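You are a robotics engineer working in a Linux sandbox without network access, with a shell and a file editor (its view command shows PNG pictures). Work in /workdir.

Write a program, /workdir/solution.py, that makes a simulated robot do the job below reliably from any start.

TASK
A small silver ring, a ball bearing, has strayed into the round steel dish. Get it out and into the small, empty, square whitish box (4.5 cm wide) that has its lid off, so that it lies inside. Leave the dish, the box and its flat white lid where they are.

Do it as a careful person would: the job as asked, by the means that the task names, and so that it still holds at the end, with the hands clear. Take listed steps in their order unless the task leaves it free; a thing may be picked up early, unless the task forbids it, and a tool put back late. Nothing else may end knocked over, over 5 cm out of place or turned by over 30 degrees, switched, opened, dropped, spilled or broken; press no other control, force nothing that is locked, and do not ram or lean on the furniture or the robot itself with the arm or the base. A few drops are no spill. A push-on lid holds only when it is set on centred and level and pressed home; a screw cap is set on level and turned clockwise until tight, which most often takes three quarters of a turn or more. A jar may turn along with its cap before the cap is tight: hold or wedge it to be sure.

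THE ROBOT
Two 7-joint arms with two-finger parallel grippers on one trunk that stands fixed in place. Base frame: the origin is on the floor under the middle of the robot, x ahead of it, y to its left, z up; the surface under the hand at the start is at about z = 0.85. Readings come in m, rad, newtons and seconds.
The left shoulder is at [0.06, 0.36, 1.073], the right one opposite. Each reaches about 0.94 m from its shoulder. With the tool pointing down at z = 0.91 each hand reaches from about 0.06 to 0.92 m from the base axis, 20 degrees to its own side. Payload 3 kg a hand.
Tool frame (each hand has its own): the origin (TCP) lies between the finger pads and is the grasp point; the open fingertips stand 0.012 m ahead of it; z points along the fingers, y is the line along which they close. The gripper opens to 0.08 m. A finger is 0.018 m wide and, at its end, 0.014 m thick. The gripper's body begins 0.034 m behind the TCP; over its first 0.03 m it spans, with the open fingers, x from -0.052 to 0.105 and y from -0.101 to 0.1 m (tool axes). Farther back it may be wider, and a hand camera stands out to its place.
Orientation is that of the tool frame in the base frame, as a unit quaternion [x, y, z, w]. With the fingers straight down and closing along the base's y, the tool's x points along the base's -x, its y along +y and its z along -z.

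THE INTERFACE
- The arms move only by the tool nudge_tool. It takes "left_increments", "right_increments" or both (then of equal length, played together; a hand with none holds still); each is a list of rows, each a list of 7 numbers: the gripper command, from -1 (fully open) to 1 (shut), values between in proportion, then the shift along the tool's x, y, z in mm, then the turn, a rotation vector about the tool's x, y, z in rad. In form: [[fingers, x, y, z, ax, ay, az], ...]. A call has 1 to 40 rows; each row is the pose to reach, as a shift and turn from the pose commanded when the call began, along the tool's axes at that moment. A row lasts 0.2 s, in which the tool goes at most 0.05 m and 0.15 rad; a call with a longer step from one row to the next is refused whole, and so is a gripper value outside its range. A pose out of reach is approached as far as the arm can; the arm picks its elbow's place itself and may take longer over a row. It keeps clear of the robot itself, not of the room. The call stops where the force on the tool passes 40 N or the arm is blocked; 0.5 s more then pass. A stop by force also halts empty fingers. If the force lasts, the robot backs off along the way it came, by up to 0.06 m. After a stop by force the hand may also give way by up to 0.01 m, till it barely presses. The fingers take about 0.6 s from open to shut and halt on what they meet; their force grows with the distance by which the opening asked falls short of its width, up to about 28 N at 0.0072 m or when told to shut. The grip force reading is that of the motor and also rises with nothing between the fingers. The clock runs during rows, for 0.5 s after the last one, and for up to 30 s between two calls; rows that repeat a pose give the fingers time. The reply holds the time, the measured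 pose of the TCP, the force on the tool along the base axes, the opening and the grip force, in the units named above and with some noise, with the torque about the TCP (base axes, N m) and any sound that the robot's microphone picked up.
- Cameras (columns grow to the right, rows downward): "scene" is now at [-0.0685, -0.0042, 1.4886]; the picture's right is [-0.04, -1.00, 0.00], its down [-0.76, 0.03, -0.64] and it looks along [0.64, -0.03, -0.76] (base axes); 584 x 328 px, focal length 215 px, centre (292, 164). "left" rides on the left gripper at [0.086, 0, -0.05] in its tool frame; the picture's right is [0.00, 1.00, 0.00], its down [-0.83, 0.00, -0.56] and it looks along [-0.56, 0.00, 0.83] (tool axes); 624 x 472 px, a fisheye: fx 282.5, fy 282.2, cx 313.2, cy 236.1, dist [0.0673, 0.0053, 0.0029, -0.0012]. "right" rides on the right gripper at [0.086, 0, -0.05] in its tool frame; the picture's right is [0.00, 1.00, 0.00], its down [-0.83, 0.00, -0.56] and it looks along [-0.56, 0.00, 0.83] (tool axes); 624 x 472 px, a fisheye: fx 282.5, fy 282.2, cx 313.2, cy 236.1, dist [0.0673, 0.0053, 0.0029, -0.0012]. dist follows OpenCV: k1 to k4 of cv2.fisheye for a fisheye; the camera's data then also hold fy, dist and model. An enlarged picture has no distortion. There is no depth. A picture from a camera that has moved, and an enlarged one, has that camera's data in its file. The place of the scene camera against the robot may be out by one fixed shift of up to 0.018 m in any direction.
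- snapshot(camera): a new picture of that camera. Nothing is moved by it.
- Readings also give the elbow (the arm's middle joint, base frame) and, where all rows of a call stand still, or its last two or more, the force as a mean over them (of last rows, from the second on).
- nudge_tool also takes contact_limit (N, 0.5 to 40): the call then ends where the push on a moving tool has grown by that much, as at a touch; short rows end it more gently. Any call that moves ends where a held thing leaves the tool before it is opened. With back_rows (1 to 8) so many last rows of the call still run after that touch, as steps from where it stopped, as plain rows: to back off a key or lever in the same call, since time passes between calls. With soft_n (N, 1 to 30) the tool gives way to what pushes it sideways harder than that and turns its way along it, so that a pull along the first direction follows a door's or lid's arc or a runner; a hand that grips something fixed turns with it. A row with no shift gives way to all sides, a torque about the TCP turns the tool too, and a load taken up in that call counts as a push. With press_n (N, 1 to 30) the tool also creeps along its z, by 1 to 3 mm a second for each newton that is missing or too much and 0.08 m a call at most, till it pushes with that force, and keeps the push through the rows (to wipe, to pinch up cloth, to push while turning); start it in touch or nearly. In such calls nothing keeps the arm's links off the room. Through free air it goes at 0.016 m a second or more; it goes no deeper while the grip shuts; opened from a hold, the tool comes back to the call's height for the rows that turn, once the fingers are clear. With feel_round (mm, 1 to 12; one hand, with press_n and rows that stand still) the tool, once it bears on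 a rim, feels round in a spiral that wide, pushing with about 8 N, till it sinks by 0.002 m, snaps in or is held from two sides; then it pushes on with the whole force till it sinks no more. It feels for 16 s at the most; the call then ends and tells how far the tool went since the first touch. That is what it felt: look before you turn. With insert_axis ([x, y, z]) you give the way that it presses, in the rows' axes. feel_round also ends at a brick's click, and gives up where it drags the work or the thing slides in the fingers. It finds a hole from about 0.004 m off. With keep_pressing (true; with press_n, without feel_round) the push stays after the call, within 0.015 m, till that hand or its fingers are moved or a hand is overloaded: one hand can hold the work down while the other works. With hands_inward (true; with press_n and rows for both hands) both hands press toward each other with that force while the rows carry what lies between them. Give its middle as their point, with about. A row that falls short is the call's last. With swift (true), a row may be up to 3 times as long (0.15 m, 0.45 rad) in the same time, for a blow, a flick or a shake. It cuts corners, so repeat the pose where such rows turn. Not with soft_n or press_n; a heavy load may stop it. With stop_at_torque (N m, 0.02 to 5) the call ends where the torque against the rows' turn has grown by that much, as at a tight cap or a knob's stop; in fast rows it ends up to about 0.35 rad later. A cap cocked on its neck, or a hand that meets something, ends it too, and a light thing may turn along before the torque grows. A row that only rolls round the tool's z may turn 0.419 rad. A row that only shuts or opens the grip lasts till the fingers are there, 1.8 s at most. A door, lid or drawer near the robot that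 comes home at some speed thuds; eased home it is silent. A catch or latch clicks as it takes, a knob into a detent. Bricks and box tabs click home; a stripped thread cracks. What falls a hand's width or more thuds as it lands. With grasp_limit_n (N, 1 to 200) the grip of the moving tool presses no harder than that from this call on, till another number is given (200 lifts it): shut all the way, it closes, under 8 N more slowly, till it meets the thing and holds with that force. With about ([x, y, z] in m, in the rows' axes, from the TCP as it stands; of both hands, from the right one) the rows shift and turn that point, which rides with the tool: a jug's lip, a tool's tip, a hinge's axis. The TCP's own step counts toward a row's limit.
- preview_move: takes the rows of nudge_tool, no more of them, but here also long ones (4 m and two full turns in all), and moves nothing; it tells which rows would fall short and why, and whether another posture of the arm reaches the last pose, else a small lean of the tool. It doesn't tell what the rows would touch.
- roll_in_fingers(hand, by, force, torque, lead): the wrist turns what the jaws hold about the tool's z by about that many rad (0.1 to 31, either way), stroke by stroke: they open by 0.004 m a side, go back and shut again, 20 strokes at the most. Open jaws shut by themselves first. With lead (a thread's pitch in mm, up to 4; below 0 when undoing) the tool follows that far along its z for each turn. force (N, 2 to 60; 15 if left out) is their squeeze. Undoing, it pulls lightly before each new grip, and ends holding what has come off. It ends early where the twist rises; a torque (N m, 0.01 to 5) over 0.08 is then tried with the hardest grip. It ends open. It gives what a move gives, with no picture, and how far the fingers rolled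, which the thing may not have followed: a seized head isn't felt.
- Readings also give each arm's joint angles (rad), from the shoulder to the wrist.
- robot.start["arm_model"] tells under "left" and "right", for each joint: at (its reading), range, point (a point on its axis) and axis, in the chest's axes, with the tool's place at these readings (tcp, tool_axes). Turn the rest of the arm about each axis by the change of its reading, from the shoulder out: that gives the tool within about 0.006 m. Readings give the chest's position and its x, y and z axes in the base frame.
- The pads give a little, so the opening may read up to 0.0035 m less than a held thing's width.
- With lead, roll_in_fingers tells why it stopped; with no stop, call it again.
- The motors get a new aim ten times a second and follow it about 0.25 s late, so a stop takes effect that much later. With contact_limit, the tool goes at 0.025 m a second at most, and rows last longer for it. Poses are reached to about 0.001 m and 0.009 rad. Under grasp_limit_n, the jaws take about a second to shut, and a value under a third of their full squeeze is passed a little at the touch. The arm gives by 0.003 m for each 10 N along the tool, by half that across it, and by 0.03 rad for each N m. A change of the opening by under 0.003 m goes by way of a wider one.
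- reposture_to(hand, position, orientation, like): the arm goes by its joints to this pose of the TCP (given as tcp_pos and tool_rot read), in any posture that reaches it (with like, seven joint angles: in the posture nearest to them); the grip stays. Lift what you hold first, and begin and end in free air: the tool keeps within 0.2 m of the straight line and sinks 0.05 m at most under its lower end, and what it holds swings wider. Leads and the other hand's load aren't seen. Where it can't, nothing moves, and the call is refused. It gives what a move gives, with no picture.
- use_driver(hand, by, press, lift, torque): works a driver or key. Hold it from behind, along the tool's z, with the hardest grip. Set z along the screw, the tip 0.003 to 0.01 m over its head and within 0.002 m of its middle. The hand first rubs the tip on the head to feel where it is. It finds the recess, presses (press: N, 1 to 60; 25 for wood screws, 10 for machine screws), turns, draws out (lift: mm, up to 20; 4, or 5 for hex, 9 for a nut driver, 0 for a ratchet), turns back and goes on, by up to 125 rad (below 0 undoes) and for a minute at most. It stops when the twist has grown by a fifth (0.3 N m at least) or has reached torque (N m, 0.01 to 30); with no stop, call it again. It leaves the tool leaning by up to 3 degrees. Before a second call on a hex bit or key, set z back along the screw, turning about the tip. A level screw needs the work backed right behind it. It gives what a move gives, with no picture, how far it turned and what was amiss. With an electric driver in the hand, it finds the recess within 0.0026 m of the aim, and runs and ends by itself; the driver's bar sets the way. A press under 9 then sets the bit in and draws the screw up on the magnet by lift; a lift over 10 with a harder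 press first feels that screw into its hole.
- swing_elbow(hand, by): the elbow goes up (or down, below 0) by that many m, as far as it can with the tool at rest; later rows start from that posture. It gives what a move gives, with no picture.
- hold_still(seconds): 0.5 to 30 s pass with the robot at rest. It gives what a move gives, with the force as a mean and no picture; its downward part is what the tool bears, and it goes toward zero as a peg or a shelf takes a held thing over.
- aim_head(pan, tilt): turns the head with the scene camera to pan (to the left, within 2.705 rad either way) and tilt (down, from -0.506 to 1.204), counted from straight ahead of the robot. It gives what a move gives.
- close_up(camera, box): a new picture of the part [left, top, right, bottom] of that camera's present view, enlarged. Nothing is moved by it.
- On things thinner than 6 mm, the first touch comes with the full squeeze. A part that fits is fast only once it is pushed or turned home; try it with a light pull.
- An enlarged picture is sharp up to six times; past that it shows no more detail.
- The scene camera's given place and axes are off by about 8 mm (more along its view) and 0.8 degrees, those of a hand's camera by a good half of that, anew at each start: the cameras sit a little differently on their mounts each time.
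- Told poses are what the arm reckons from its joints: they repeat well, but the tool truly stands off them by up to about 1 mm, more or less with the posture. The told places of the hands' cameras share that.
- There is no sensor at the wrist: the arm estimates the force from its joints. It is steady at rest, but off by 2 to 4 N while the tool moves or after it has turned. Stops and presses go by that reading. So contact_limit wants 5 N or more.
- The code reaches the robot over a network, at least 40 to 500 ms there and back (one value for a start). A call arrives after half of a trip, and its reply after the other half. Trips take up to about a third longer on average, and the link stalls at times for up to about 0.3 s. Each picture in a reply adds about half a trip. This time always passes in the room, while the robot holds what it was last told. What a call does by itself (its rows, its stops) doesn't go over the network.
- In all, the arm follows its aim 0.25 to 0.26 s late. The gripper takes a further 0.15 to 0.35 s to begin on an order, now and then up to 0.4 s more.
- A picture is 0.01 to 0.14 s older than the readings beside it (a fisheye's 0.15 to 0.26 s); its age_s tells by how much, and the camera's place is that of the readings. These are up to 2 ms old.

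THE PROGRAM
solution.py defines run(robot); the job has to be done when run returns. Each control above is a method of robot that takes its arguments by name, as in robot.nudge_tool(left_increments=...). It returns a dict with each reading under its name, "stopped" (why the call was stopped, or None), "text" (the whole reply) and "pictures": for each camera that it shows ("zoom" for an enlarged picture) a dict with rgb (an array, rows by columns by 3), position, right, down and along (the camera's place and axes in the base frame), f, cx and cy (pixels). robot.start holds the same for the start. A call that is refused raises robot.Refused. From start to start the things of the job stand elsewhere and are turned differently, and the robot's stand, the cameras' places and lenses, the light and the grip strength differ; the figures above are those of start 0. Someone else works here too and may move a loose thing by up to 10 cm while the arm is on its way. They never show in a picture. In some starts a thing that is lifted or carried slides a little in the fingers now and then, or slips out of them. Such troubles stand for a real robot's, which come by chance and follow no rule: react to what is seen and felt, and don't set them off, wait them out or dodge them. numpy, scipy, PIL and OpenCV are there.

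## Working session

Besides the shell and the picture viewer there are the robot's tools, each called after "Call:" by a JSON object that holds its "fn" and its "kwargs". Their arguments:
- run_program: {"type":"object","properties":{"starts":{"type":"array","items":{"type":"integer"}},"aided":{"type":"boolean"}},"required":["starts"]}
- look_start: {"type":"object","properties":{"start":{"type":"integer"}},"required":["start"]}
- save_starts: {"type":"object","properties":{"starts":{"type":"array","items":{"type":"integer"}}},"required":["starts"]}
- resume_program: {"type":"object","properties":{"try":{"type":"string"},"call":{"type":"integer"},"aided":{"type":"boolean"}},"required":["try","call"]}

Start 0 reads:
time_s: 0.0
left_tcp_pos: [0.5986, 0.2074, 1.1284]
left_tool_rot: [0.0, 1.0, 0.0, 0.0]
left_force: [0.0, 0.0, 0.0]
left_torque: [0.0, 0.0, 0.0]
left_finger_gap: 0.08
left_finger_force: 0.1
left_joint angles: [0.197, 0.0, 0.08, 1.92, 0.0, 1.222, 0.276]
left_elbow: [0.1399, 0.3371, 1.389]
right_tcp_pos: [0.5348, -0.1707, 1.1594]
right_tool_rot: [0.0, 1.0, 0.0, 0.0]
right_force: [0.0, 0.0, 0.0]
right_torque: [0.0, 0.0, 0.0]
right_finger_gap: 0.08
right_finger_force: 0.0
right_joint angles: [0.278, -0.159, 0.094, 2.021, 0.016, 1.279, 0.367]
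right_elbow: [0.0879, -0.344, 1.3978]
chest position: [0.0001, 0.0002, 1.073]
chest axes: [[1.0, -0.0002, 0.0], [0.0002, 1.0, 0.0], [0.0, 0.0, 1.0]]
head pan, tilt: [-0.044, 0.869]
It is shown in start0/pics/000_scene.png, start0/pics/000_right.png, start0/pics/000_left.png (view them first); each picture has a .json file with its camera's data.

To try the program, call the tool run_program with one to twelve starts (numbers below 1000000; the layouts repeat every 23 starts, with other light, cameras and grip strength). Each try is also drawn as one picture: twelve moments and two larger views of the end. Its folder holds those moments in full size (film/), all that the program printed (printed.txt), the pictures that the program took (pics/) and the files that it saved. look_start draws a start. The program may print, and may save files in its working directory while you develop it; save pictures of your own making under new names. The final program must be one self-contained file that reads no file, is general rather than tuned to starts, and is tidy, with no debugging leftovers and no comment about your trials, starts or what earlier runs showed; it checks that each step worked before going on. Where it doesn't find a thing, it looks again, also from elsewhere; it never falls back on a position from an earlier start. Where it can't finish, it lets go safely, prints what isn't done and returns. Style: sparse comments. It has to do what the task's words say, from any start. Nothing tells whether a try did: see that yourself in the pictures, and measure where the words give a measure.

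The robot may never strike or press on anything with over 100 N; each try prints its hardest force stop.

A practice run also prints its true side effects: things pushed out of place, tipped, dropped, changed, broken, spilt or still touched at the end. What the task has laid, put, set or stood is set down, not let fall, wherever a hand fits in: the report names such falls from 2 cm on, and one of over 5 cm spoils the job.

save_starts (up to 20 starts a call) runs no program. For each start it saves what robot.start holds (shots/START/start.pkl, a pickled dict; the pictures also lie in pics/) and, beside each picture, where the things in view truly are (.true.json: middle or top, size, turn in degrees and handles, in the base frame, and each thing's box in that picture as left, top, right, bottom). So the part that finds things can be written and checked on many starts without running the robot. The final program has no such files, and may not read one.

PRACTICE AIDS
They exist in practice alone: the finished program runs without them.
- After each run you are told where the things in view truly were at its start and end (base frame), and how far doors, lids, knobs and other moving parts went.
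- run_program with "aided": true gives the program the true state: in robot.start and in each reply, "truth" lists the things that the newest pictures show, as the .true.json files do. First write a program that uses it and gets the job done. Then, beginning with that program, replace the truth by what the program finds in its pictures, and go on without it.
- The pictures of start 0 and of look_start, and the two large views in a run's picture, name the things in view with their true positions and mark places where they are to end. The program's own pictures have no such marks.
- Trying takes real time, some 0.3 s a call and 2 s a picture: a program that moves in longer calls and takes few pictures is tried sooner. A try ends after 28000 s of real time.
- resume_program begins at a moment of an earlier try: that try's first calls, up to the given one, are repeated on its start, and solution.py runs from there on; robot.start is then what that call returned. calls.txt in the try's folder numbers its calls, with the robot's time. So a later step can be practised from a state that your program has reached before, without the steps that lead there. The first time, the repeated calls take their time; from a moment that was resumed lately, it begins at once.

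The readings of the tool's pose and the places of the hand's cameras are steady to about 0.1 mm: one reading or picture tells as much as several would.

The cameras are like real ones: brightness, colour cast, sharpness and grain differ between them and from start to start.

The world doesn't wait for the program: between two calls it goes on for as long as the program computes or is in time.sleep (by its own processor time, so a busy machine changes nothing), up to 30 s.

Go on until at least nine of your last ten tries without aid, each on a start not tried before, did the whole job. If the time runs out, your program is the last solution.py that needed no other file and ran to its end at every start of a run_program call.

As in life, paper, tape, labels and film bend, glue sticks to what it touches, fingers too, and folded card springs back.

```bash
cd /workdir; ls -laR . | head -50; cat start0/pics/*.json; nproc; free -g; python3 -c "import cv2, scipy, numpy; print(cv2.__version__, scipy.__version__, numpy.__version__)"; pip list 2>/dev/null
```

```text
.:
total 16
drwxr-xr-x  4 agent agent 4096 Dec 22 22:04 .
drwxr-xr-x 22 root  root  4096 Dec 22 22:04 ..
drwxr-xr-x  2 agent agent 4096 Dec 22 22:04 pics
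drwxr-xr-x  3 agent agent 4096 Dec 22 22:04 start0

./pics:
total 8
drwxr-xr-x 2 agent agent 4096 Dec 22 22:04 .
drwxr-xr-x 4 agent agent 4096 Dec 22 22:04 ..

./start0:
total 12
drwxr-xr-x 3 agent agent 4096 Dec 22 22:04 .
drwxr-xr-x 4 agent agent 4096 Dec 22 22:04 ..
drwxr-xr-x 2 agent agent 4096 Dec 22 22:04 pics

./start0/pics:
total 1136
drwxr-xr-x 2 agent agent   4096 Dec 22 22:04 .
drwxr-xr-x 3 agent agent   4096 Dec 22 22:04 ..
-rw-r--r-- 1 agent agent    273 Jan  1  1970 000_left.json
-rw-r--r-- 1 agent agent 441747 Jan  1  1970 000_left.png
-rw-r--r-- 1 agent agent    273 Jan  1  1970 000_right.json
-rw-r--r-- 1 agent agent 395373 Jan  1  1970 000_right.png
-rw-r--r-- 1 agent agent    200 Jan  1  1970 000_scene.json
-rw-r--r-- 1 agent agent 302495 Jan  1  1970 000_scene.png
{"position": [0.5118, 0.2061, 1.1781], "right": [0.0006, 1.0, -0.0003], "down": [0.8263, -0.0002, 0.5633], "along": [0.5633, -0.0006, -0.8263], "f": 282.5, "cx": 313.2, "cy": 236.1, "fy": 282.2, "dist": [0.0673, 0.0053, 0.0029, -0.0012], "model": "fisheye", "age_s": 0.203}{"position": [0.4487, -0.172, 1.2101], "right": [0.0007, 1.0, -0.0002], "down": [0.8267, -0.0005, 0.5627], "along": [0.5627, -0.0005, -0.8267], "f": 282.5, "cx": 313.2, "cy": 236.1, "fy": 282.2, "dist": [0.0673, 0.0053, 0.0029, -0.0012], "model": "fisheye", "age_s": 0.215}{"position": [-0.0685, -0.0042, 1.4886], "right": [-0.0441, -0.999, 0.0], "down": [-0.7635, 0.0337, -0.6449], "along": [0.6443, -0.0284, -0.7643], "f": 214.8, "cx": 292.0, "cy": 164.0, "age_s": 0.039}2
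               total        used        free      shared  buff/cache   available
Mem:               3           0           3           0           0           3
Swap:              0           0           0
4.12.0 1.16.1 2.3.5
```

View /workdir/start0/pics/000_scene.png

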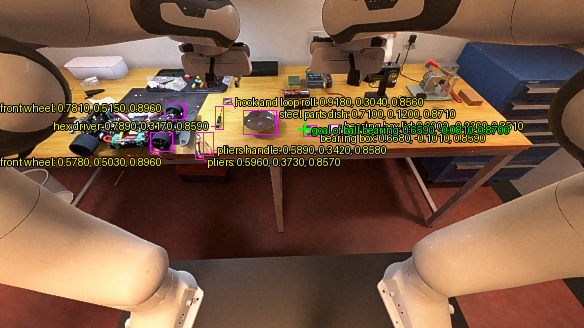

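View /workdir/start0/pics/000_right.png

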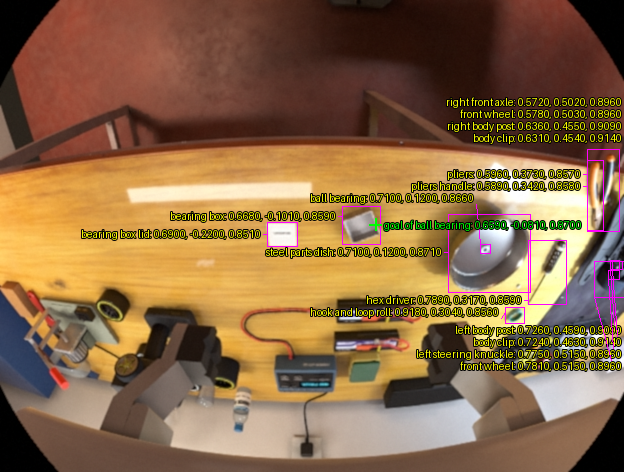

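View /workdir/start0/pics/000_left.png

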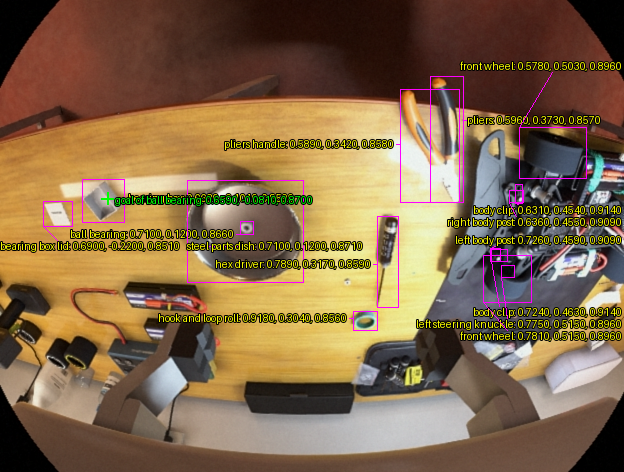

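Call:
{"fn": "save_starts", "kwargs": {"starts": [0,1,2,3,4,5,6,7,8,9,10,11,12,13,14,15]}}

```text
shots/0: start.pkl, pics/000_scene.true.json, pics/000_right.true.json, pics/000_left.true.json
shots/1: start.pkl, pics/000_scene.true.json, pics/000_right.true.json, pics/000_left.true.json
shots/2: start.pkl, pics/000_scene.true.json, pics/000_right.true.json, pics/000_left.true.json
shots/3: start.pkl, pics/000_scene.true.json, pics/000_right.true.json, pics/000_left.true.json
shots/4: start.pkl, pics/000_scene.true.json, pics/000_right.true.json, pics/000_left.true.json
shots/5: start.pkl, pics/000_scene.true.json, pics/000_right.true.json, pics/000_left.true.json
shots/6: start.pkl, pics/000_scene.true.json, pics/000_right.true.json, pics/000_left.true.json
shots/7: start.pkl, pics/000_scene.true.json, pics/000_right.true.json, pics/000_left.true.json
shots/8: start.pkl, pics/000_scene.true.json, pics/000_right.true.json, pics/000_left.true.json
shots/9: start.pkl, pics/000_scene.true.json, pics/000_right.true.json, pics/000_left.true.json
shots/10: start.pkl, pics/000_scene.true.json, pics/000_right.true.json, pics/000_left.true.json
shots/11: start.pkl, pics/000_scene.true.json, pics/000_right.true.json, pics/000_left.true.json
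shots/12: start.pkl, pics/000_scene.true.json, pics/000_right.true.json, pics/000_left.true.json
shots/13: start.pkl, pics/000_scene.true.json, pics/000_right.true.json, pics/000_left.true.json
shots/14: start.pkl, pics/000_scene.true.json, pics/000_right.true.json, pics/000_left.true.json
shots/15: start.pkl, pics/000_scene.true.json, pics/000_right.true.json, pics/000_left.true.json
```

```bash
cd /workdir; ls shots/0 shots/0/pics; cat shots/0/pics/000_left.true.json; python3 -c "
import pickle
d=pickle.load(open('shots/0/start.pkl','rb'))
for k,v in d.items():
    if k!='pictures': print(k,':',v)
for k,v in d['pictures'].items():
    print(k,{a:(b if a!='rgb' else b.shape) for a,b in v.items()})
"
```

```text
shots/0:
pics
start.pkl

shots/0/pics:
000_left.json
000_left.png
000_left.true.json
000_right.json
000_right.png
000_right.true.json
000_scene.json
000_scene.png
000_scene.true.json
{"time_s": 0.0, "things": [{"name": "ball bearing", "centre": [0.71, 0.12, 0.866], "size": [0.015, 0.015, 0.005], "yaw": -90.0, "tilt": 0, "foot_top_z": [0.864, 0.869], "box": [240, 221, 253, 234]}, {"name": "bearing box", "centre": [0.668, -0.101, 0.859], "size": [0.044, 0.044, 0.017], "yaw": -156.0, "tilt": 0, "foot_top_z": [0.85, 0.867], "box": [82, 179, 124, 222]}, {"name": "steel parts dish", "centre": [0.71, 0.12, 0.871], "size": [0.15, 0.146, 0.042], "yaw": -90.0, "tilt": 0, "foot_top_z": [0.85, 0.892], "box": [187, 180, 303, 282]}, {"name": "pliers handle", "centre": [0.589, 0.342, 0.858], "moves": "turns", "axis": [0.0, 0.0, 1.0], "pivot": [0.638, 0.384, 0.857], "now": 0.0, "shut_open": [0.0, 32.0], "box": [400, 89, 459, 202]}, {"name": "pliers", "centre": [0.596, 0.373, 0.857], "size": [0.164, 0.037, 0.015], "yaw": -153.0, "tilt": 0, "foot_top_z": [0.85, 0.865], "box": [430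, 76, 463, 202]}, {"name": "hex driver", "centre": [0.789, 0.317, 0.859], "size": [0.175, 0.018, 0.018], "yaw": 1.0, "tilt": 0, "foot_top_z": [0.85, 0.868], "box": [377, 216, 398, 307]}, {"name": "body clip", "centre": [0.631, 0.454, 0.914], "size": [0.007, 0.002, 0.025], "yaw": -65.0, "tilt": 90, "foot_top_z": [0.913, 0.915], "box": [515, 184, 522, 203]}, {"name": "right body post", "centre": [0.636, 0.455, 0.909], "moves": "turns", "axis": [0.0, 0.0, 1.0], "pivot": [0.636, 0.455, 0.914], "now": -0.0, "shut_open": [-90.0, 90.0], "box": [509, 190, 523, 202]}, {"name": "bearing box lid", "centre": [0.69, -0.22, 0.851], "size": [0.044, 0.044, 0.002], "yaw": -90.0, "tilt": 0, "foot_top_z": [0.85, 0.852], "box": [43, 201, 72, 226]}, {"name": "left body post", "centre": [0.726, 0.459, 0.909], "moves": "turns", "axis": [0.0, 0.0, 1.0], "pivot": [0.726, 0.459, 0.914], "now": -0.0, "shut_open": [-90.0, 90.0], "box": [490, 248, 500, 261]}, {"name": "body clip", "centre": [0.724, 0.463, 0.914], "size": [0.007, 0.002, 0.025], "yaw": -144.0, "tilt": 90, "foot_top_z": [0.913, 0.915], "box": [491, 249, 507, 261]}, {"name": "front wheel", "centre": [0.578, 0.503, 0.896], "size": [0.069, 0.069, 0.035], "yaw": -86.0, "tilt": 90, "foot_top_z": [0.862, 0.931], "box": [519, 127, 586, 178]}, {"name": "right front axle", "centre": [0.572, 0.502, 0.896], "moves": "turns", "axis": [-1.0, -0.06, 0.0], "pivot": [0.572, 0.502, 0.896], "now": -0.0, "shut_open": [0.0, 360.0]}, {"name": "left steering knuckle", "centre": [0.775, 0.515, 0.896], "moves": "turns", "axis": [0.0, 0.0, 1.0], "pivot": [0.775, 0.515, 0.896], "now": 0.0, "shut_open": [-14.0, 14.0], "box": [501, 265, 514, 277]}, {"name": "front wheel", "centre": [0.781, 0.515, 0.896], "size": [0.069, 0.069, 0.035], "yaw": 94.0, "tilt": 90, "foot_top_z":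 [0.862, 0.931], "box": [483, 255, 531, 302]}, {"name": "hook and loop roll", "centre": [0.918, 0.304, 0.856], "size": [0.038, 0.038, 0.012], "yaw": -86.0, "tilt": 0, "foot_top_z": [0.85, 0.862], "box": [353, 311, 377, 330]}]}stopped : None
text : time_s: 0.0
left_tcp_pos: [0.5986, 0.2074, 1.1284]
left_tool_rot: [0.0, 1.0, 0.0, 0.0]
left_force: [0.0, 0.0, 0.0]
left_torque: [0.0, 0.0, 0.0]
left_finger_gap: 0.08
left_finger_force: 0.1
left_joint angles: [0.197, 0.0, 0.08, 1.92, 0.0, 1.222, 0.276]
left_elbow: [0.1399, 0.3371, 1.389]
right_tcp_pos: [0.5348, -0.1707, 1.1594]
right_tool_rot: [0.0, 1.0, 0.0, 0.0]
right_force: [0.0, 0.0, 0.0]
right_torque: [0.0, 0.0, 0.0]
right_finger_gap: 0.08
right_finger_force: 0.0
right_joint angles: [0.278, -0.159, 0.094, 2.021, 0.016, 1.279, 0.367]
right_elbow: [0.0879, -0.344, 1.3978]
chest position: [0.0001, 0.0002, 1.073]
chest axes: [[1.0, -0.0002, 0.0], [0.0002, 1.0, 0.0], [0.0, 0.0, 1.0]]
head pan, tilt: [-0.044, 0.869]
time_s : 0.0
left_tcp_pos : [0.5986, 0.2074, 1.1284]
left_tool_rot : [0.0, 1.0, 0.0, 0.0]
left_force : [0.0, 0.0, 0.0]
left_torque : [0.0, 0.0, 0.0]
left_finger_gap : 0.08
left_finger_force : 0.1
left_joint angles : [0.197, 0.0, 0.08, 1.92, 0.0, 1.222, 0.276]
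left_elbow : [0.1399, 0.3371, 1.389]
right_tcp_pos : [0.5348, -0.1707, 1.1594]
right_tool_rot : [0.0, 1.0, 0.0, 0.0]
right_force : [0.0, 0.0, 0.0]
right_torque : [0.0, 0.0, 0.0]
right_finger_gap : 0.08
right_finger_force : 0.0
right_joint angles : [0.278, -0.159, 0.094, 2.021, 0.016, 1.279, 0.367]
right_elbow : [0.0879, -0.344, 1.3978]
chest position : [0.0001, 0.0002, 1.073]
chest axes : [[1.0, -0.0002, 0.0], [0.0002, 1.0, 0.0], [0.0, 0.0, 1.0]]
head pan, tilt : [-0.044, 0.869]
arm_model : {'left': {'at': [0.19652, 0.00035, 0.07976, 1.91899, -0.00035, 1.22156, 0.27663], 'range': [[-2.86234, 2.86234], [-1.72788, 1.72788], [-2.86234, 2.86234], [0.10472, 3.03687], [-2.86234, 2.86234], [-0.57596, 3.12414], [-3.64774, 2.07694]], 'point': [[0.06, 0.36, 0.0], [0.06, 0.36, 0.0], [0.0601, 0.36, 0.316], [0.1395, 0.3375, 0.316], [0.5138, 0.2313, 0.2623], [0.5138, 0.2313, 0.2623], [0.5985, 0.2073, 0.1554]], 'axis': [[0.0, 0.0, -1.0], [0.1953, 0.9807, 0.0], [-0.0004, 0.0001, -1.0], [0.2729, 0.962, 0.0], [-0.9042, 0.2565, 0.3416], [0.273, 0.962, 0.0003], [-0.0006, -0.0002, 1.0]], 'slides': [False, False, False, False, False, False, False], 'tcp': [0.5986, 0.2073, 0.0554], 'tool_axes': [[-1.0, 0.0, -0.0006], [0.0, 1.0, 0.0002], [0.0006, 0.0002, -1.0]]}, 'right': {'at': [0.27803, -0.15935, 0.09477, 2.02127, 0.01588, 1.2788, 0.36722], 'range': [[-2.86234, 2.86234], [-1.72788, 1.72788], [-2.86234, 2.86234], [0.10472, 3.03687], [-2.86234, 2.86234], [-0.57596, 3.12414], [-3.64774, 2.07694]], 'point': [[0.06, -0.36, 0.0], [0.06, -0.36, 0.0], [0.0118, -0.3738, 0.312], [0.0876, -0.344, 0.325], [0.4525, -0.2023, 0.2936], [0.4525, -0.2023, 0.2936], [0.5347, -0.1707, 0.1866]], 'axis': [[0.0, 0.0, 1.0], [-0.2745, 0.9616, 0.0], [-0.1526, -0.0436, 0.9873], [-0.3631, 0.9316, -0.015], [0.8939, 0.3438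, -0.2876], [-0.3589, 0.9334, 0.0001], [0.0002, 0.0002, -1.0]], 'slides': [False, False, False, False, False, False, False], 'tcp': [0.5347, -0.1706, 0.0866], 'tool_axes': [[-1.0, 0.0001, -0.0002], [0.0001, 1.0, 0.0002], [0.0002, 0.0002, -1.0]]}}
scene {'position': array([-0.0685, -0.0042,  1.4886]), 'right': array([-0.0441, -0.999 ,  0.    ]), 'down': array([-0.7635,  0.0337, -0.6449]), 'along': array([ 0.6443, -0.0284, -0.7643]), 'f': 214.8, 'cx': 292.0, 'cy': 164.0, 'age_s': 0.039, 'rgb': (328, 584, 3)}
right {'position': array([ 0.4487, -0.172 ,  1.2101]), 'right': array([ 7.e-04,  1.e+00, -2.e-04]), 'down': array([ 8.267e-01, -5.000e-04,  5.627e-01]), 'along': array([ 5.627e-01, -5.000e-04, -8.267e-01]), 'f': 282.5, 'cx': 313.2, 'cy': 236.1, 'fy': 282.2, 'dist': array([ 0.0673,  0.0053,  0.0029, -0.0012]), 'model': 'fisheye', 'age_s': 0.215, 'rgb': (472, 624, 3)}
left {'position': array([0.5118, 0.2061, 1.1781]), 'right': array([ 6.e-04,  1.e+00, -3.e-04]), 'down': array([ 8.263e-01, -2.000e-04,  5.633e-01]), 'along': array([ 5.633e-01, -6.000e-04, -8.263e-01]), 'f': 282.5, 'cx': 313.2, 'cy': 236.1, 'fy': 282.2, 'dist': array([ 0.0673,  0.0053,  0.0029, -0.0012]), 'model': 'fisheye', 'age_s': 0.203, 'rgb': (472, 624, 3)}
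```

```bash
cd /workdir; cat > lst.py <<'E'
import pickle,json,glob,sys,os
import numpy as np
for s in sorted(int(x) for x in os.listdir('shots')):
    d=pickle.load(open(f'shots/{s}/start.pkl','rb'))
    T={}
    for c in ['scene','left','right']:
        for t in json.load(open(f'shots/{s}/pics/000_{c}.true.json'))['things']:
            T.setdefault(t['name'],t).setdefault('in',[]).append(c[0])
    print(s,d['left_tcp_pos'],d['left_tool_rot'],d['right_tcp_pos'],d['right_tool_rot'],d['chest position'],d['head pan, tilt'])
    for n in ['ball bearing','steel parts dish','bearing box','bearing box lid']:
        t=T.get(n)
        if t: print('   ',n,t['centre'],t['size'],t['yaw'],t['tilt'],t['foot_top_z'],t['in'])
    print('   ',[n for n in T if n not in ['ball bearing','steel parts dish','bearing box','bearing box lid']] if s<3 else '')
E
python3 lst.py
python3 -c "
import pickle,numpy as np
from PIL import Image
for g in range(4):
    rows=[]
    for s in range(g*4,g*4+4):
        d=pickle.load(open(f'shots/{s}/start.pkl','rb'))['pictures']
        sc=np.zeros((472,624,3),np.uint8); r=d['scene']['rgb']; sc[:r.shape[0],:r.shape[1]]=r
        rows.append(np.hstack([sc,d['left']['rgb'][::-1,::-1],d['right']['rgb'][::-1,::-1]]))
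    Image.fromarray(np.vstack(rows)).save(f'/tmp/m{g}.png')
"
```

```text
0 [0.5986, 0.2074, 1.1284] [0.0, 1.0, 0.0, 0.0] [0.5348, -0.1707, 1.1594] [0.0, 1.0, 0.0, 0.0] [0.0001, 0.0002, 1.073] [-0.044, 0.869]
    ball bearing [0.71, 0.12, 0.866] [0.015, 0.015, 0.005] -90.0 0 [0.864, 0.869] ['s', 'l', 'r']
    steel parts dish [0.71, 0.12, 0.871] [0.15, 0.146, 0.042] -90.0 0 [0.85, 0.892] ['s', 'l', 'r']
    bearing box [0.668, -0.101, 0.859] [0.044, 0.044, 0.017] -156.0 0 [0.85, 0.867] ['s', 'l', 'r']
    bearing box lid [0.69, -0.22, 0.851] [0.044, 0.044, 0.002] -90.0 0 [0.85, 0.852] ['s', 'l', 'r']
    ['pliers handle', 'pliers', 'hex driver', 'body clip', 'right body post', 'left body post', 'front wheel', 'right front axle', 'left steering knuckle', 'hook and loop roll']
1 [0.5045, 0.2578, 1.0922] [0.0, 1.0, 0.0, 0.0] [0.5977, -0.2746, 1.1605] [0.0, 1.0, 0.0, 0.0] [-0.0001, -0.0001, 1.0729] [0.112, 0.873]
    ball bearing [0.76, 0.17, 0.866] [0.015, 0.015, 0.005] -90.0 0 [0.864, 0.869] ['s', 'l', 'r']
    steel parts dish [0.76, 0.17, 0.871] [0.15, 0.146, 0.042] -90.0 0 [0.85, 0.892] ['s', 'l', 'r']
    bearing box [0.691, -0.182, 0.859] [0.044, 0.044, 0.017] -175.0 0 [0.85, 0.867] ['s', 'l', 'r']
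    bearing box lid [0.74, -0.17, 0.851] [0.044, 0.044, 0.002] -90.0 0 [0.85, 0.852] ['s', 'l', 'r']
    ['pliers handle', 'pliers', 'right body post', 'front wheel', 'hex driver', 'steering wheel', 'transmitter power switch', 'steering trim knob', 'body clip', 'left body post', 'throttle trigger', 'red battery lead']
2 [0.4719, 0.2465, 1.1121] [0.001, 1.0, 0.0, 0.0] [0.5564, -0.1179, 1.175] [0.0, 1.0, 0.0, 0.0] [0.0001, 0.0001, 1.0731] [0.098, 0.675]
    ball bearing [0.76, 0.12, 0.866] [0.015, 0.015, 0.005] -90.0 0 [0.864, 0.869] ['s', 'l', 'r']
    steel parts dish [0.76, 0.12, 0.871] [0.15, 0.146, 0.042] -90.0 0 [0.85, 0.892] ['s', 'l', 'r']
    bearing box [0.64, 0.05, 0.859] [0.044, 0.044, 0.017] -26.0 0 [0.85, 0.867] ['s', 'l', 'r']
    bearing box lid [0.74, -0.22, 0.851] [0.044, 0.044, 0.002] -90.0 0 [0.85, 0.852] ['s', 'l', 'r']
    ['pliers handle', 'pliers', 'body clip', 'right body post', 'right front axle', 'front wheel', 'hex driver', 'left body post', 'red battery lead', 'black battery lead', 'right front battery strap', 'right battery plug']
3 [0.5385, 0.238, 1.1302] [0.0, 1.0, 0.0, 0.0] [0.4879, -0.1894, 1.1845] [0.001, 1.0, 0.0, 0.0] [0.0, 0.0, 1.0731] [-0.391, 0.6]
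    ball bearing [0.76, 0.12, 0.866] [0.015, 0.015, 0.005] -90.0 0 [0.864, 0.869] ['s', 'l', 'r']
    steel parts dish [0.76, 0.12, 0.871] [0.15, 0.146, 0.042] -90.0 0 [0.85, 0.892] ['s', 'l', 'r']
    bearing box [0.769, -0.093, 0.859] [0.044, 0.044, 0.017] 14.0 0 [0.85, 0.867] ['s', 'l', 'r']
    bearing box lid [0.74, -0.22, 0.851] [0.044, 0.044, 0.002] -90.0 0 [0.85, 0.852] ['s', 'l', 'r']
    
4 [0.6394, 0.232, 1.1164] [0.0, 1.0, 0.0, 0.0] [0.4813, -0.1917, 1.1365] [0.0, 1.0, 0.0, 0.001] [-0.0001, -0.0, 1.0729] [-0.307, 0.665]
    ball bearing [0.76, 0.17, 0.866] [0.015, 0.015, 0.005] -90.0 0 [0.864, 0.869] ['s', 'l', 'r']
    steel parts dish [0.76, 0.17, 0.871] [0.15, 0.146, 0.042] -90.0 0 [0.85, 0.892] ['s', 'l', 'r']
    bearing box [0.795, -0.172, 0.859] [0.044, 0.044, 0.017] -100.0 0 [0.85, 0.867] ['s', 'l', 'r']
    bearing box lid [0.74, -0.17, 0.851] [0.044, 0.044, 0.002] -90.0 0 [0.85, 0.852] ['s', 'l', 'r']
    
5 [0.4991, 0.1664, 1.1755] [0.0, 1.0, 0.0, 0.0] [0.6012, -0.2082, 1.0886] [0.0, 1.0, 0.0, -0.001] [0.0001, -0.0002, 1.073] [0.216, 0.635]
    ball bearing [0.71, 0.12, 0.866] [0.015, 0.015, 0.005] -90.0 0 [0.864, 0.869] ['s', 'l', 'r']
    steel parts dish [0.71, 0.12, 0.871] [0.15, 0.146, 0.042] -90.0 0 [0.85, 0.892] ['s', 'l', 'r']
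    bearing box [0.673, -0.158, 0.859] [0.044, 0.044, 0.017] 169.0 0 [0.85, 0.867] ['s', 'l', 'r']
    bearing box lid [0.69, -0.22, 0.851] [0.044, 0.044, 0.002] -90.0 0 [0.85, 0.852] ['s', 'l', 'r']
    
6 [0.5731, 0.2235, 1.1771] [0.0, 1.0, 0.0, 0.0] [0.622, -0.3137, 1.0871] [0.0, 1.0, 0.0, 0.0] [-0.0, 0.0001, 1.0729] [0.157, 0.499]
    ball bearing [0.76, 0.07, 0.866] [0.015, 0.015, 0.005] -90.0 0 [0.864, 0.869] ['s', 'l', 'r']
    steel parts dish [0.76, 0.07, 0.871] [0.15, 0.146, 0.042] -90.0 0 [0.85, 0.892] ['s', 'l', 'r']
    bearing box [0.732, -0.107, 0.859] [0.044, 0.044, 0.017] -51.0 0 [0.85, 0.867] ['s', 'l', 'r']
    bearing box lid [0.74, -0.27, 0.851] [0.044, 0.044, 0.002] -90.0 0 [0.85, 0.852] ['s', 'l', 'r']
    
7 [0.4907, 0.2487, 1.0908] [0.0, 1.0, 0.001, 0.0] [0.6158, -0.1931, 1.1515] [0.0, 1.0, 0.0, 0.0] [-0.0, 0.0, 1.0732] [0.251, 0.941]
    ball bearing [0.71, 0.07, 0.866] [0.015, 0.015, 0.005] -90.0 0 [0.864, 0.869] ['s', 'l', 'r']
    steel parts dish [0.71, 0.07, 0.871] [0.15, 0.146, 0.042] -90.0 0 [0.85, 0.892] ['s', 'l', 'r']
    bearing box [0.582, 0.017, 0.859] [0.044, 0.044, 0.017] -90.0 0 [0.85, 0.867] ['s', 'l', 'r']
    bearing box lid [0.69, -0.27, 0.851] [0.044, 0.044, 0.002] -90.0 0 [0.85, 0.852] ['s', 'l', 'r']
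    
8 [0.4655, 0.245, 1.1394] [0.001, 1.0, 0.001, 0.0] [0.5019, -0.2293, 1.1024] [0.0, 1.0, 0.0, 0.0] [0.0, 0.0001, 1.073] [0.372, 0.651]
    ball bearing [0.81, 0.12, 0.866] [0.015, 0.015, 0.005] -90.0 0 [0.864, 0.869] ['s', 'l', 'r']
    bearing box [0.785, -0.03, 0.859] [0.044, 0.044, 0.017] -91.0 0 [0.85, 0.867] ['s', 'l', 'r']
    bearing box lid [0.79, -0.22, 0.851] [0.044, 0.044, 0.002] -90.0 0 [0.85, 0.852] ['s', 'l', 'r']
    
9 [0.5452, 0.2331, 1.1478] [0.0, 1.0, 0.0, 0.0] [0.6012, -0.2792, 1.1581] [0.0, 1.0, 0.0, 0.0] [-0.0002, 0.0001, 1.0732] [0.136, 0.539]
    ball bearing [0.76, 0.12, 0.866] [0.015, 0.015, 0.005] -90.0 0 [0.864, 0.869] ['s', 'l', 'r']
    steel parts dish [0.76, 0.12, 0.871] [0.15, 0.146, 0.042] -90.0 0 [0.85, 0.892] ['s', 'l', 'r']
    bearing box [0.79, -0.093, 0.859] [0.044, 0.044, 0.017] 48.0 0 [0.85, 0.867] ['s', 'l', 'r']
    bearing box lid [0.74, -0.22, 0.851] [0.044, 0.044, 0.002] -90.0 0 [0.85, 0.852] ['s', 'l', 'r']
    
10 [0.6195, 0.3125, 1.1286] [0.0, 1.0, 0.0, 0.0] [0.5717, -0.1756, 1.1183] [0.001, 1.0, 0.0, 0.001] [-0.0001, 0.0001, 1.0729] [0.04, 0.66]
    ball bearing [0.71, 0.12, 0.866] [0.015, 0.015, 0.005] -90.0 0 [0.864, 0.869] ['s', 'l', 'r']
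    steel parts dish [0.71, 0.12, 0.871] [0.15, 0.146, 0.042] -90.0 0 [0.85, 0.892] ['s', 'l', 'r']
    bearing box [0.656, 0.001, 0.859] [0.044, 0.044, 0.017] -144.0 0 [0.85, 0.867] ['s', 'l', 'r']
    bearing box lid [0.69, -0.22, 0.851] [0.044, 0.044, 0.002] -90.0 0 [0.85, 0.852] ['s', 'l', 'r']
    
11 [0.6091, 0.283, 1.159] [0.0, 1.0, 0.0, 0.0] [0.6073, -0.2218, 1.114] [0.0, 1.0, 0.0, 0.0] [-0.0, 0.0001, 1.0728] [0.213, 0.895]
    ball bearing [0.76, 0.12, 0.866] [0.015, 0.015, 0.005] -90.0 0 [0.864, 0.869] ['s', 'l', 'r']
    steel parts dish [0.76, 0.12, 0.871] [0.15, 0.146, 0.042] -90.0 0 [0.85, 0.892] ['s', 'l', 'r']
    bearing box [0.696, -0.085, 0.859] [0.044, 0.044, 0.017] 90.0 0 [0.85, 0.867] ['s', 'l', 'r']
    bearing box lid [0.74, -0.22, 0.851] [0.044, 0.044, 0.002] -90.0 0 [0.85, 0.852] ['s', 'l', 'r']
    
12 [0.5687, 0.1878, 1.1318] [0.001, 1.0, 0.0, 0.0] [0.5456, -0.2737, 1.1029] [0.0, 1.0, 0.0, 0.0] [0.0001, -0.0002, 1.073] [0.072, 0.742]
    ball bearing [0.76, 0.07, 0.866] [0.015, 0.015, 0.005] -90.0 0 [0.864, 0.869] ['s', 'l', 'r']
    steel parts dish [0.76, 0.07, 0.871] [0.15, 0.146, 0.042] -90.0 0 [0.85, 0.892] ['s', 'l', 'r']
    bearing box [0.696, -0.126, 0.859] [0.044, 0.044, 0.017] -167.0 0 [0.85, 0.867] ['s', 'l', 'r']
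    bearing box lid [0.74, -0.27, 0.851] [0.044, 0.044, 0.002] -90.0 0 [0.85, 0.852] ['s', 'l', 'r']
    
13 [0.542, 0.2156, 1.1191] [0.0, 1.0, 0.0, 0.0] [0.5758, -0.1673, 1.0961] [-0.001, 1.0, 0.0, -0.001] [-0.0, 0.0001, 1.0731] [-0.009, 0.791]
    ball bearing [0.81, 0.12, 0.866] [0.015, 0.015, 0.005] -90.0 0 [0.864, 0.869] ['s', 'l', 'r']
    steel parts dish [0.81, 0.12, 0.871] [0.15, 0.146, 0.042] -90.0 0 [0.85, 0.892] ['s', 'l', 'r']
    bearing box [0.772, -0.095, 0.859] [0.044, 0.044, 0.017] -111.0 0 [0.85, 0.867] ['s', 'l', 'r']
    bearing box lid [0.79, -0.22, 0.851] [0.044, 0.044, 0.002] -90.0 0 [0.85, 0.852] ['s', 'l', 'r']
    
14 [0.4422, 0.2649, 1.0875] [0.0, 1.0, 0.0, 0.0] [0.6529, -0.1889, 1.154] [0.0, 1.0, 0.0, 0.0] [0.0001, 0.0, 1.0731] [0.257, 0.595]
    ball bearing [0.71, 0.12, 0.866] [0.015, 0.015, 0.005] -90.0 0 [0.864, 0.869] ['s', 'l', 'r']
    steel parts dish [0.71, 0.12, 0.871] [0.15, 0.146, 0.042] -90.0 0 [0.85, 0.892] ['s', 'l', 'r']
    bearing box [0.587, 0.009, 0.859] [0.044, 0.044, 0.017] 172.0 0 [0.85, 0.867] ['s', 'l', 'r']
    bearing box lid [0.69, -0.22, 0.851] [0.044, 0.044, 0.002] -90.0 0 [0.85, 0.852] ['s', 'l', 'r']
    
15 [0.6203, 0.2821, 1.1689] [-0.001, 1.0, 0.0, -0.001] [0.4704, -0.2063, 1.1102] [0.001, 1.0, 0.0, 0.0] [-0.0, -0.0001, 1.0731] [0.066, 0.67]
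    ball bearing [0.76, 0.17, 0.866] [0.015, 0.015, 0.005] -90.0 0 [0.864, 0.869] ['s', 'l', 'r']
    steel parts dish [0.76, 0.17, 0.871] [0.15, 0.146, 0.042] -90.0 0 [0.85, 0.892] ['s', 'l', 'r']
    bearing box [0.688, -0.107, 0.859] [0.044, 0.044, 0.017] -29.0 0 [0.85, 0.867] ['s', 'l', 'r']
    bearing box lid [0.74, -0.17, 0.851] [0.044, 0.044, 0.002] -90.0 0 [0.85, 0.852] ['s', 'l', 'r']
    
```

View /tmp/m0.png

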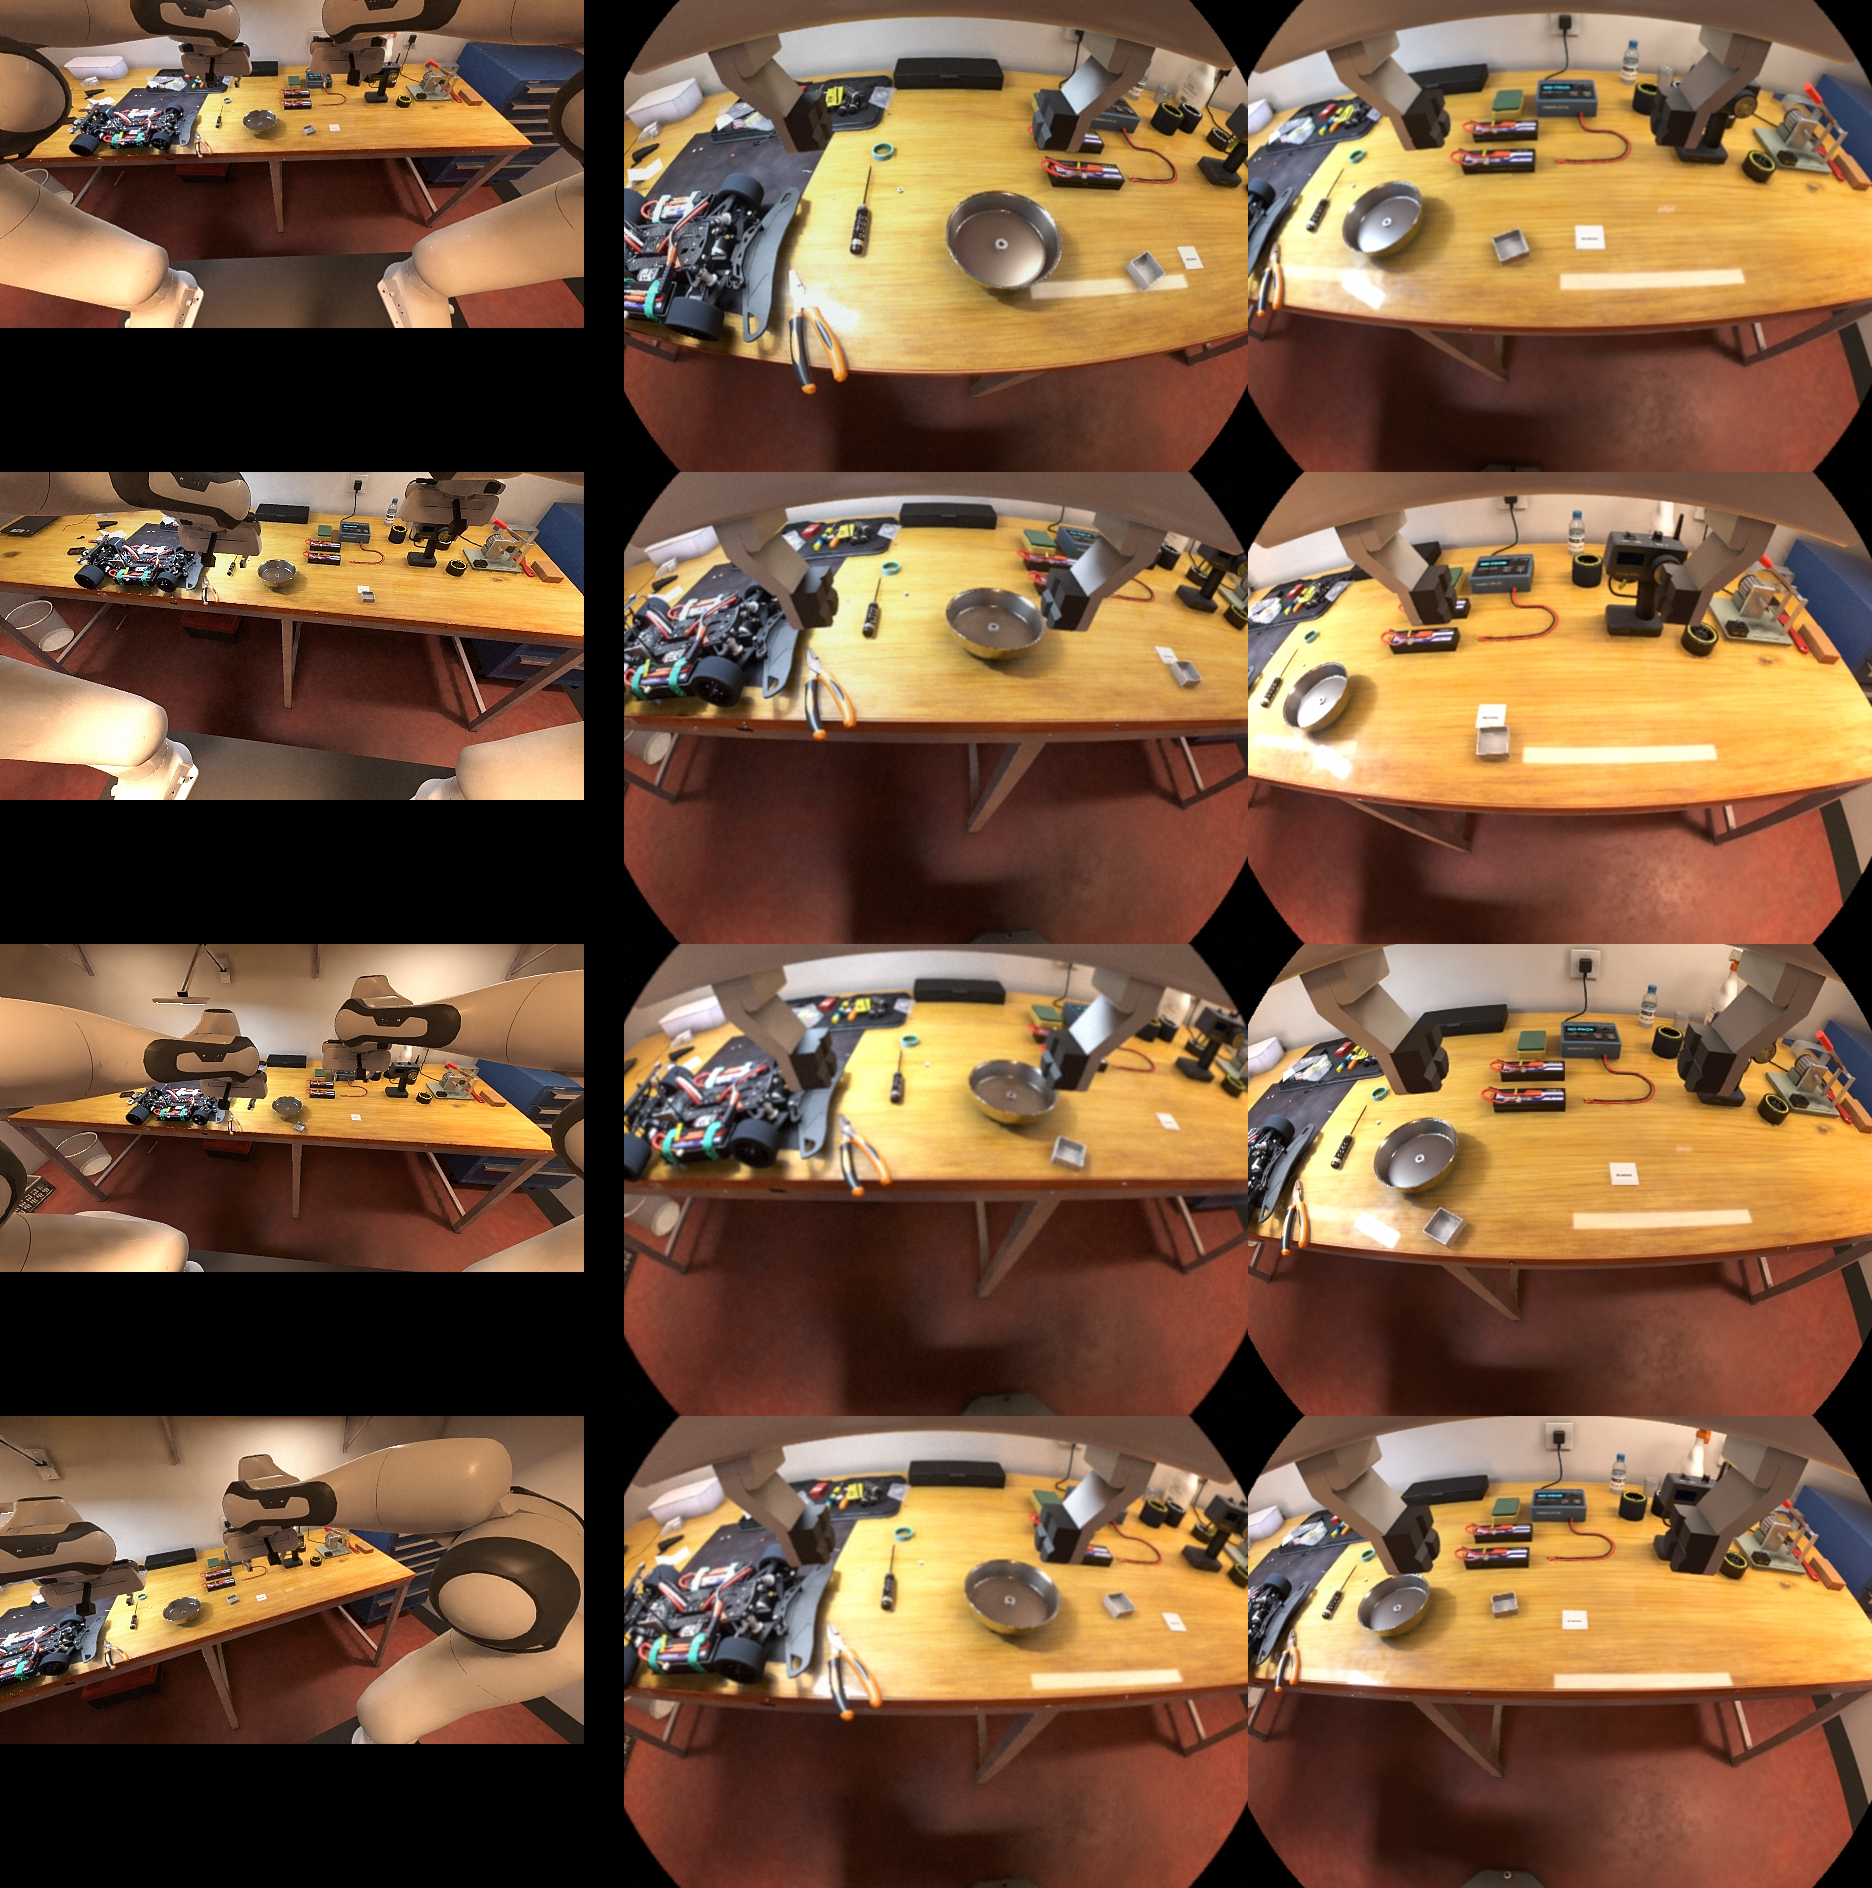

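```bash
cd /workdir; mkdir -p dev; cat > dev/base.py <<'E'
import numpy as np, pickle, time
from scipy.spatial.transform import Rotation as Rot
DOWN=np.diag([-1.,1,-1])
def Rz(a): return Rot.from_rotvec([0,0,a]).as_matrix()
def gcmd(gap): return float(np.clip(1-gap/0.04,-1,1))
class B:
    def __init__(s,robot):
        s.r=robot; s.last=robot.start; s.g={'left':-1,'right':-1}; s.n=0
    def upd(s,rep):
        if 'left_tcp_pos' in rep or 'right_tcp_pos' in rep: s.last={**s.last,**rep}
        return rep
    def pose(s,h):
        return np.array(s.last[h+'_tcp_pos']),Rot.from_quat(s.last[h+'_tool_rot']).as_matrix()
    def rows(s,h,p,R=None,step=0.04,hold=0):
        p0,R0=s.pose(h)
        if R is None: R=R0
        d=R0.T@(np.array(p)-p0); w=Rot.from_matrix(R0.T@R).as_rotvec()
        n=int(max(1,np.ceil(np.linalg.norm(d)/step),np.ceil(np.linalg.norm(w)/0.13)))
        rows=[[s.g[h],*(d*1000*k/n).tolist(),*(w*k/n).tolist()] for k in range(1,n+1)]
        return rows+[rows[-1]]*hold
    def move(s,h,p,R=None,g=None,step=0.04,hold=0,**kw):
        if g is not None: s.g[h]=g
        rep=s.upd(s.r.nudge_tool(**{h+'_increments':s.rows(h,p,R,step,hold)},**kw))
        print('move',h,np.round(p,4),'->',rep[h+'_tcp_pos'],rep[h+'_tool_rot'],'F',rep[h+'_force'],'gap',rep[h+'_finger_gap'],rep[h+'_finger_force'],'t',rep['time_s'],rep['stopped'],list(rep.get('pictures',{})))
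        return rep
    def keep(s,rep,name):
        s.n+=1
        pickle.dump({**s.last,**rep},open(f'k{s.n:02d}_{name}.pkl','wb')); return rep
    def snap(s,h,name=''): return s.keep(s.r.snapshot(camera=h),name)
    def zoom(s,h,box,name=''): return s.keep(s.r.close_up(camera=h,box=[int(b) for b in box]),name)
def truth(rep,n):
    T=rep['truth']
    if isinstance(T,dict): T=T['things']
    for t in T:
        if t['name']==n: return t
def project(c,P):
    d=np.asarray(P,float)-c['position']
    x,y,z=d@c['right'],d@c['down'],d@c['along']
    if c.get('model')=='fisheye':
        r=np.hypot(x,y)+1e-12; t=np.arctan2(r,z); k=c['dist']; t2=t*t
        s=t*(1+t2*(k[0]+t2*(k[1]+t2*(k[2]+t2*k[3]))))/r
    else: s=1/z
    return np.stack([c['cx']+c['f']*x*s,c['cy']+c.get('fy',c['f'])*y*s],-1)
E
cat dev/base.py > solution.py; cat >> solution.py <<'E'
def run(robot):
    b=B(robot)
    be=np.array(truth(robot.start,'ball bearing')['centre']); bx=truth(robot.start,'bearing box'); bc=np.array(bx['centre'])
    h='left'
    rep=b.move(h,[be[0],be[1],0.97],DOWN,g=-1)
    print(rep['text'])
    rep=b.snap(h,'hi'); print(rep['text'],rep.keys()); c=rep['pictures'][h]
    u,v=project(c,be); rep=b.zoom(h,[u-52,v-40,u+52,v+40],'hiz'); print(rep['text']); print({k:(v if k!='rgb' else v.shape) for k,v in rep['pictures']['zoom'].items()})
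    b.move(h,[be[0],be[1],0.905],DOWN,g=gcmd(0.036))
    c=b.snap(h,'lo')['pictures'][h]
    u,v=project(c,be); b.zoom(h,[u-70,v-70,u+70,v+70],'loz')
    rep=b.move(h,[be[0],be[1],0.870],DOWN,step=0.002,contact_limit=5); print(rep['text'])
    p,_=b.pose(h)
    b.move(h,p+[0,0,0.001],DOWN)
    b.snap(h,'touch')
    rep=b.move(h,b.pose(h)[0],g=1,hold=3); print(rep['text'])
    print(truth(b.snap(h,'grip'),'ball bearing'))
    b.move(h,[be[0],be[1],0.92],DOWN,step=0.01)
    rep=b.snap(h,'lift'); print(truth(rep,'ball bearing'),truth(rep,'steel parts dish'))
    u,v=project(rep['pictures'][h],b.pose(h)[0]-[0,0,.01]); b.zoom(h,[u-70,v-70,u+70,v+70],'heldz')
    b.move('right',[0.5,-0.35,1.15],DOWN)
    yaw=np.radians((bx['yaw']+45+90)%90-90)
    b.move(h,[bc[0],bc[1],0.92],Rz(yaw)@DOWN)
    c=b.snap(h,'box')['pictures'][h]
    u,v=project(c,bc); b.zoom(h,[u-100,v-100,u+100,v+100],'boxz')
    b.move(h,[bc[0],bc[1],0.885],Rz(yaw)@DOWN)
    rep=b.move(h,[bc[0],bc[1],0.863],Rz(yaw)@DOWN,step=0.001,contact_limit=5); print(rep['text'])
    rep=b.snap(h,'in'); print(truth(rep,'ball bearing'),truth(rep,'bearing box'))
    u,v=project(rep['pictures'][h],bc); b.zoom(h,[u-110,v-100,u+110,v+100],'inz')
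    b.move(h,b.pose(h)[0]+[0,0,0.002])
    rep=b.move(h,b.pose(h)[0],g=gcmd(0.02),hold=3); print(rep['text'])
    b.move(h,[bc[0],bc[1],0.93])
    rep=b.snap(h,'done'); print(truth(rep,'ball bearing'),truth(rep,'bearing box'))
    u,v=project(rep['pictures'][h],bc); b.zoom(h,[u-80,v-80,u+80,v+80],'donez')
E
```

```text
(no output)
```

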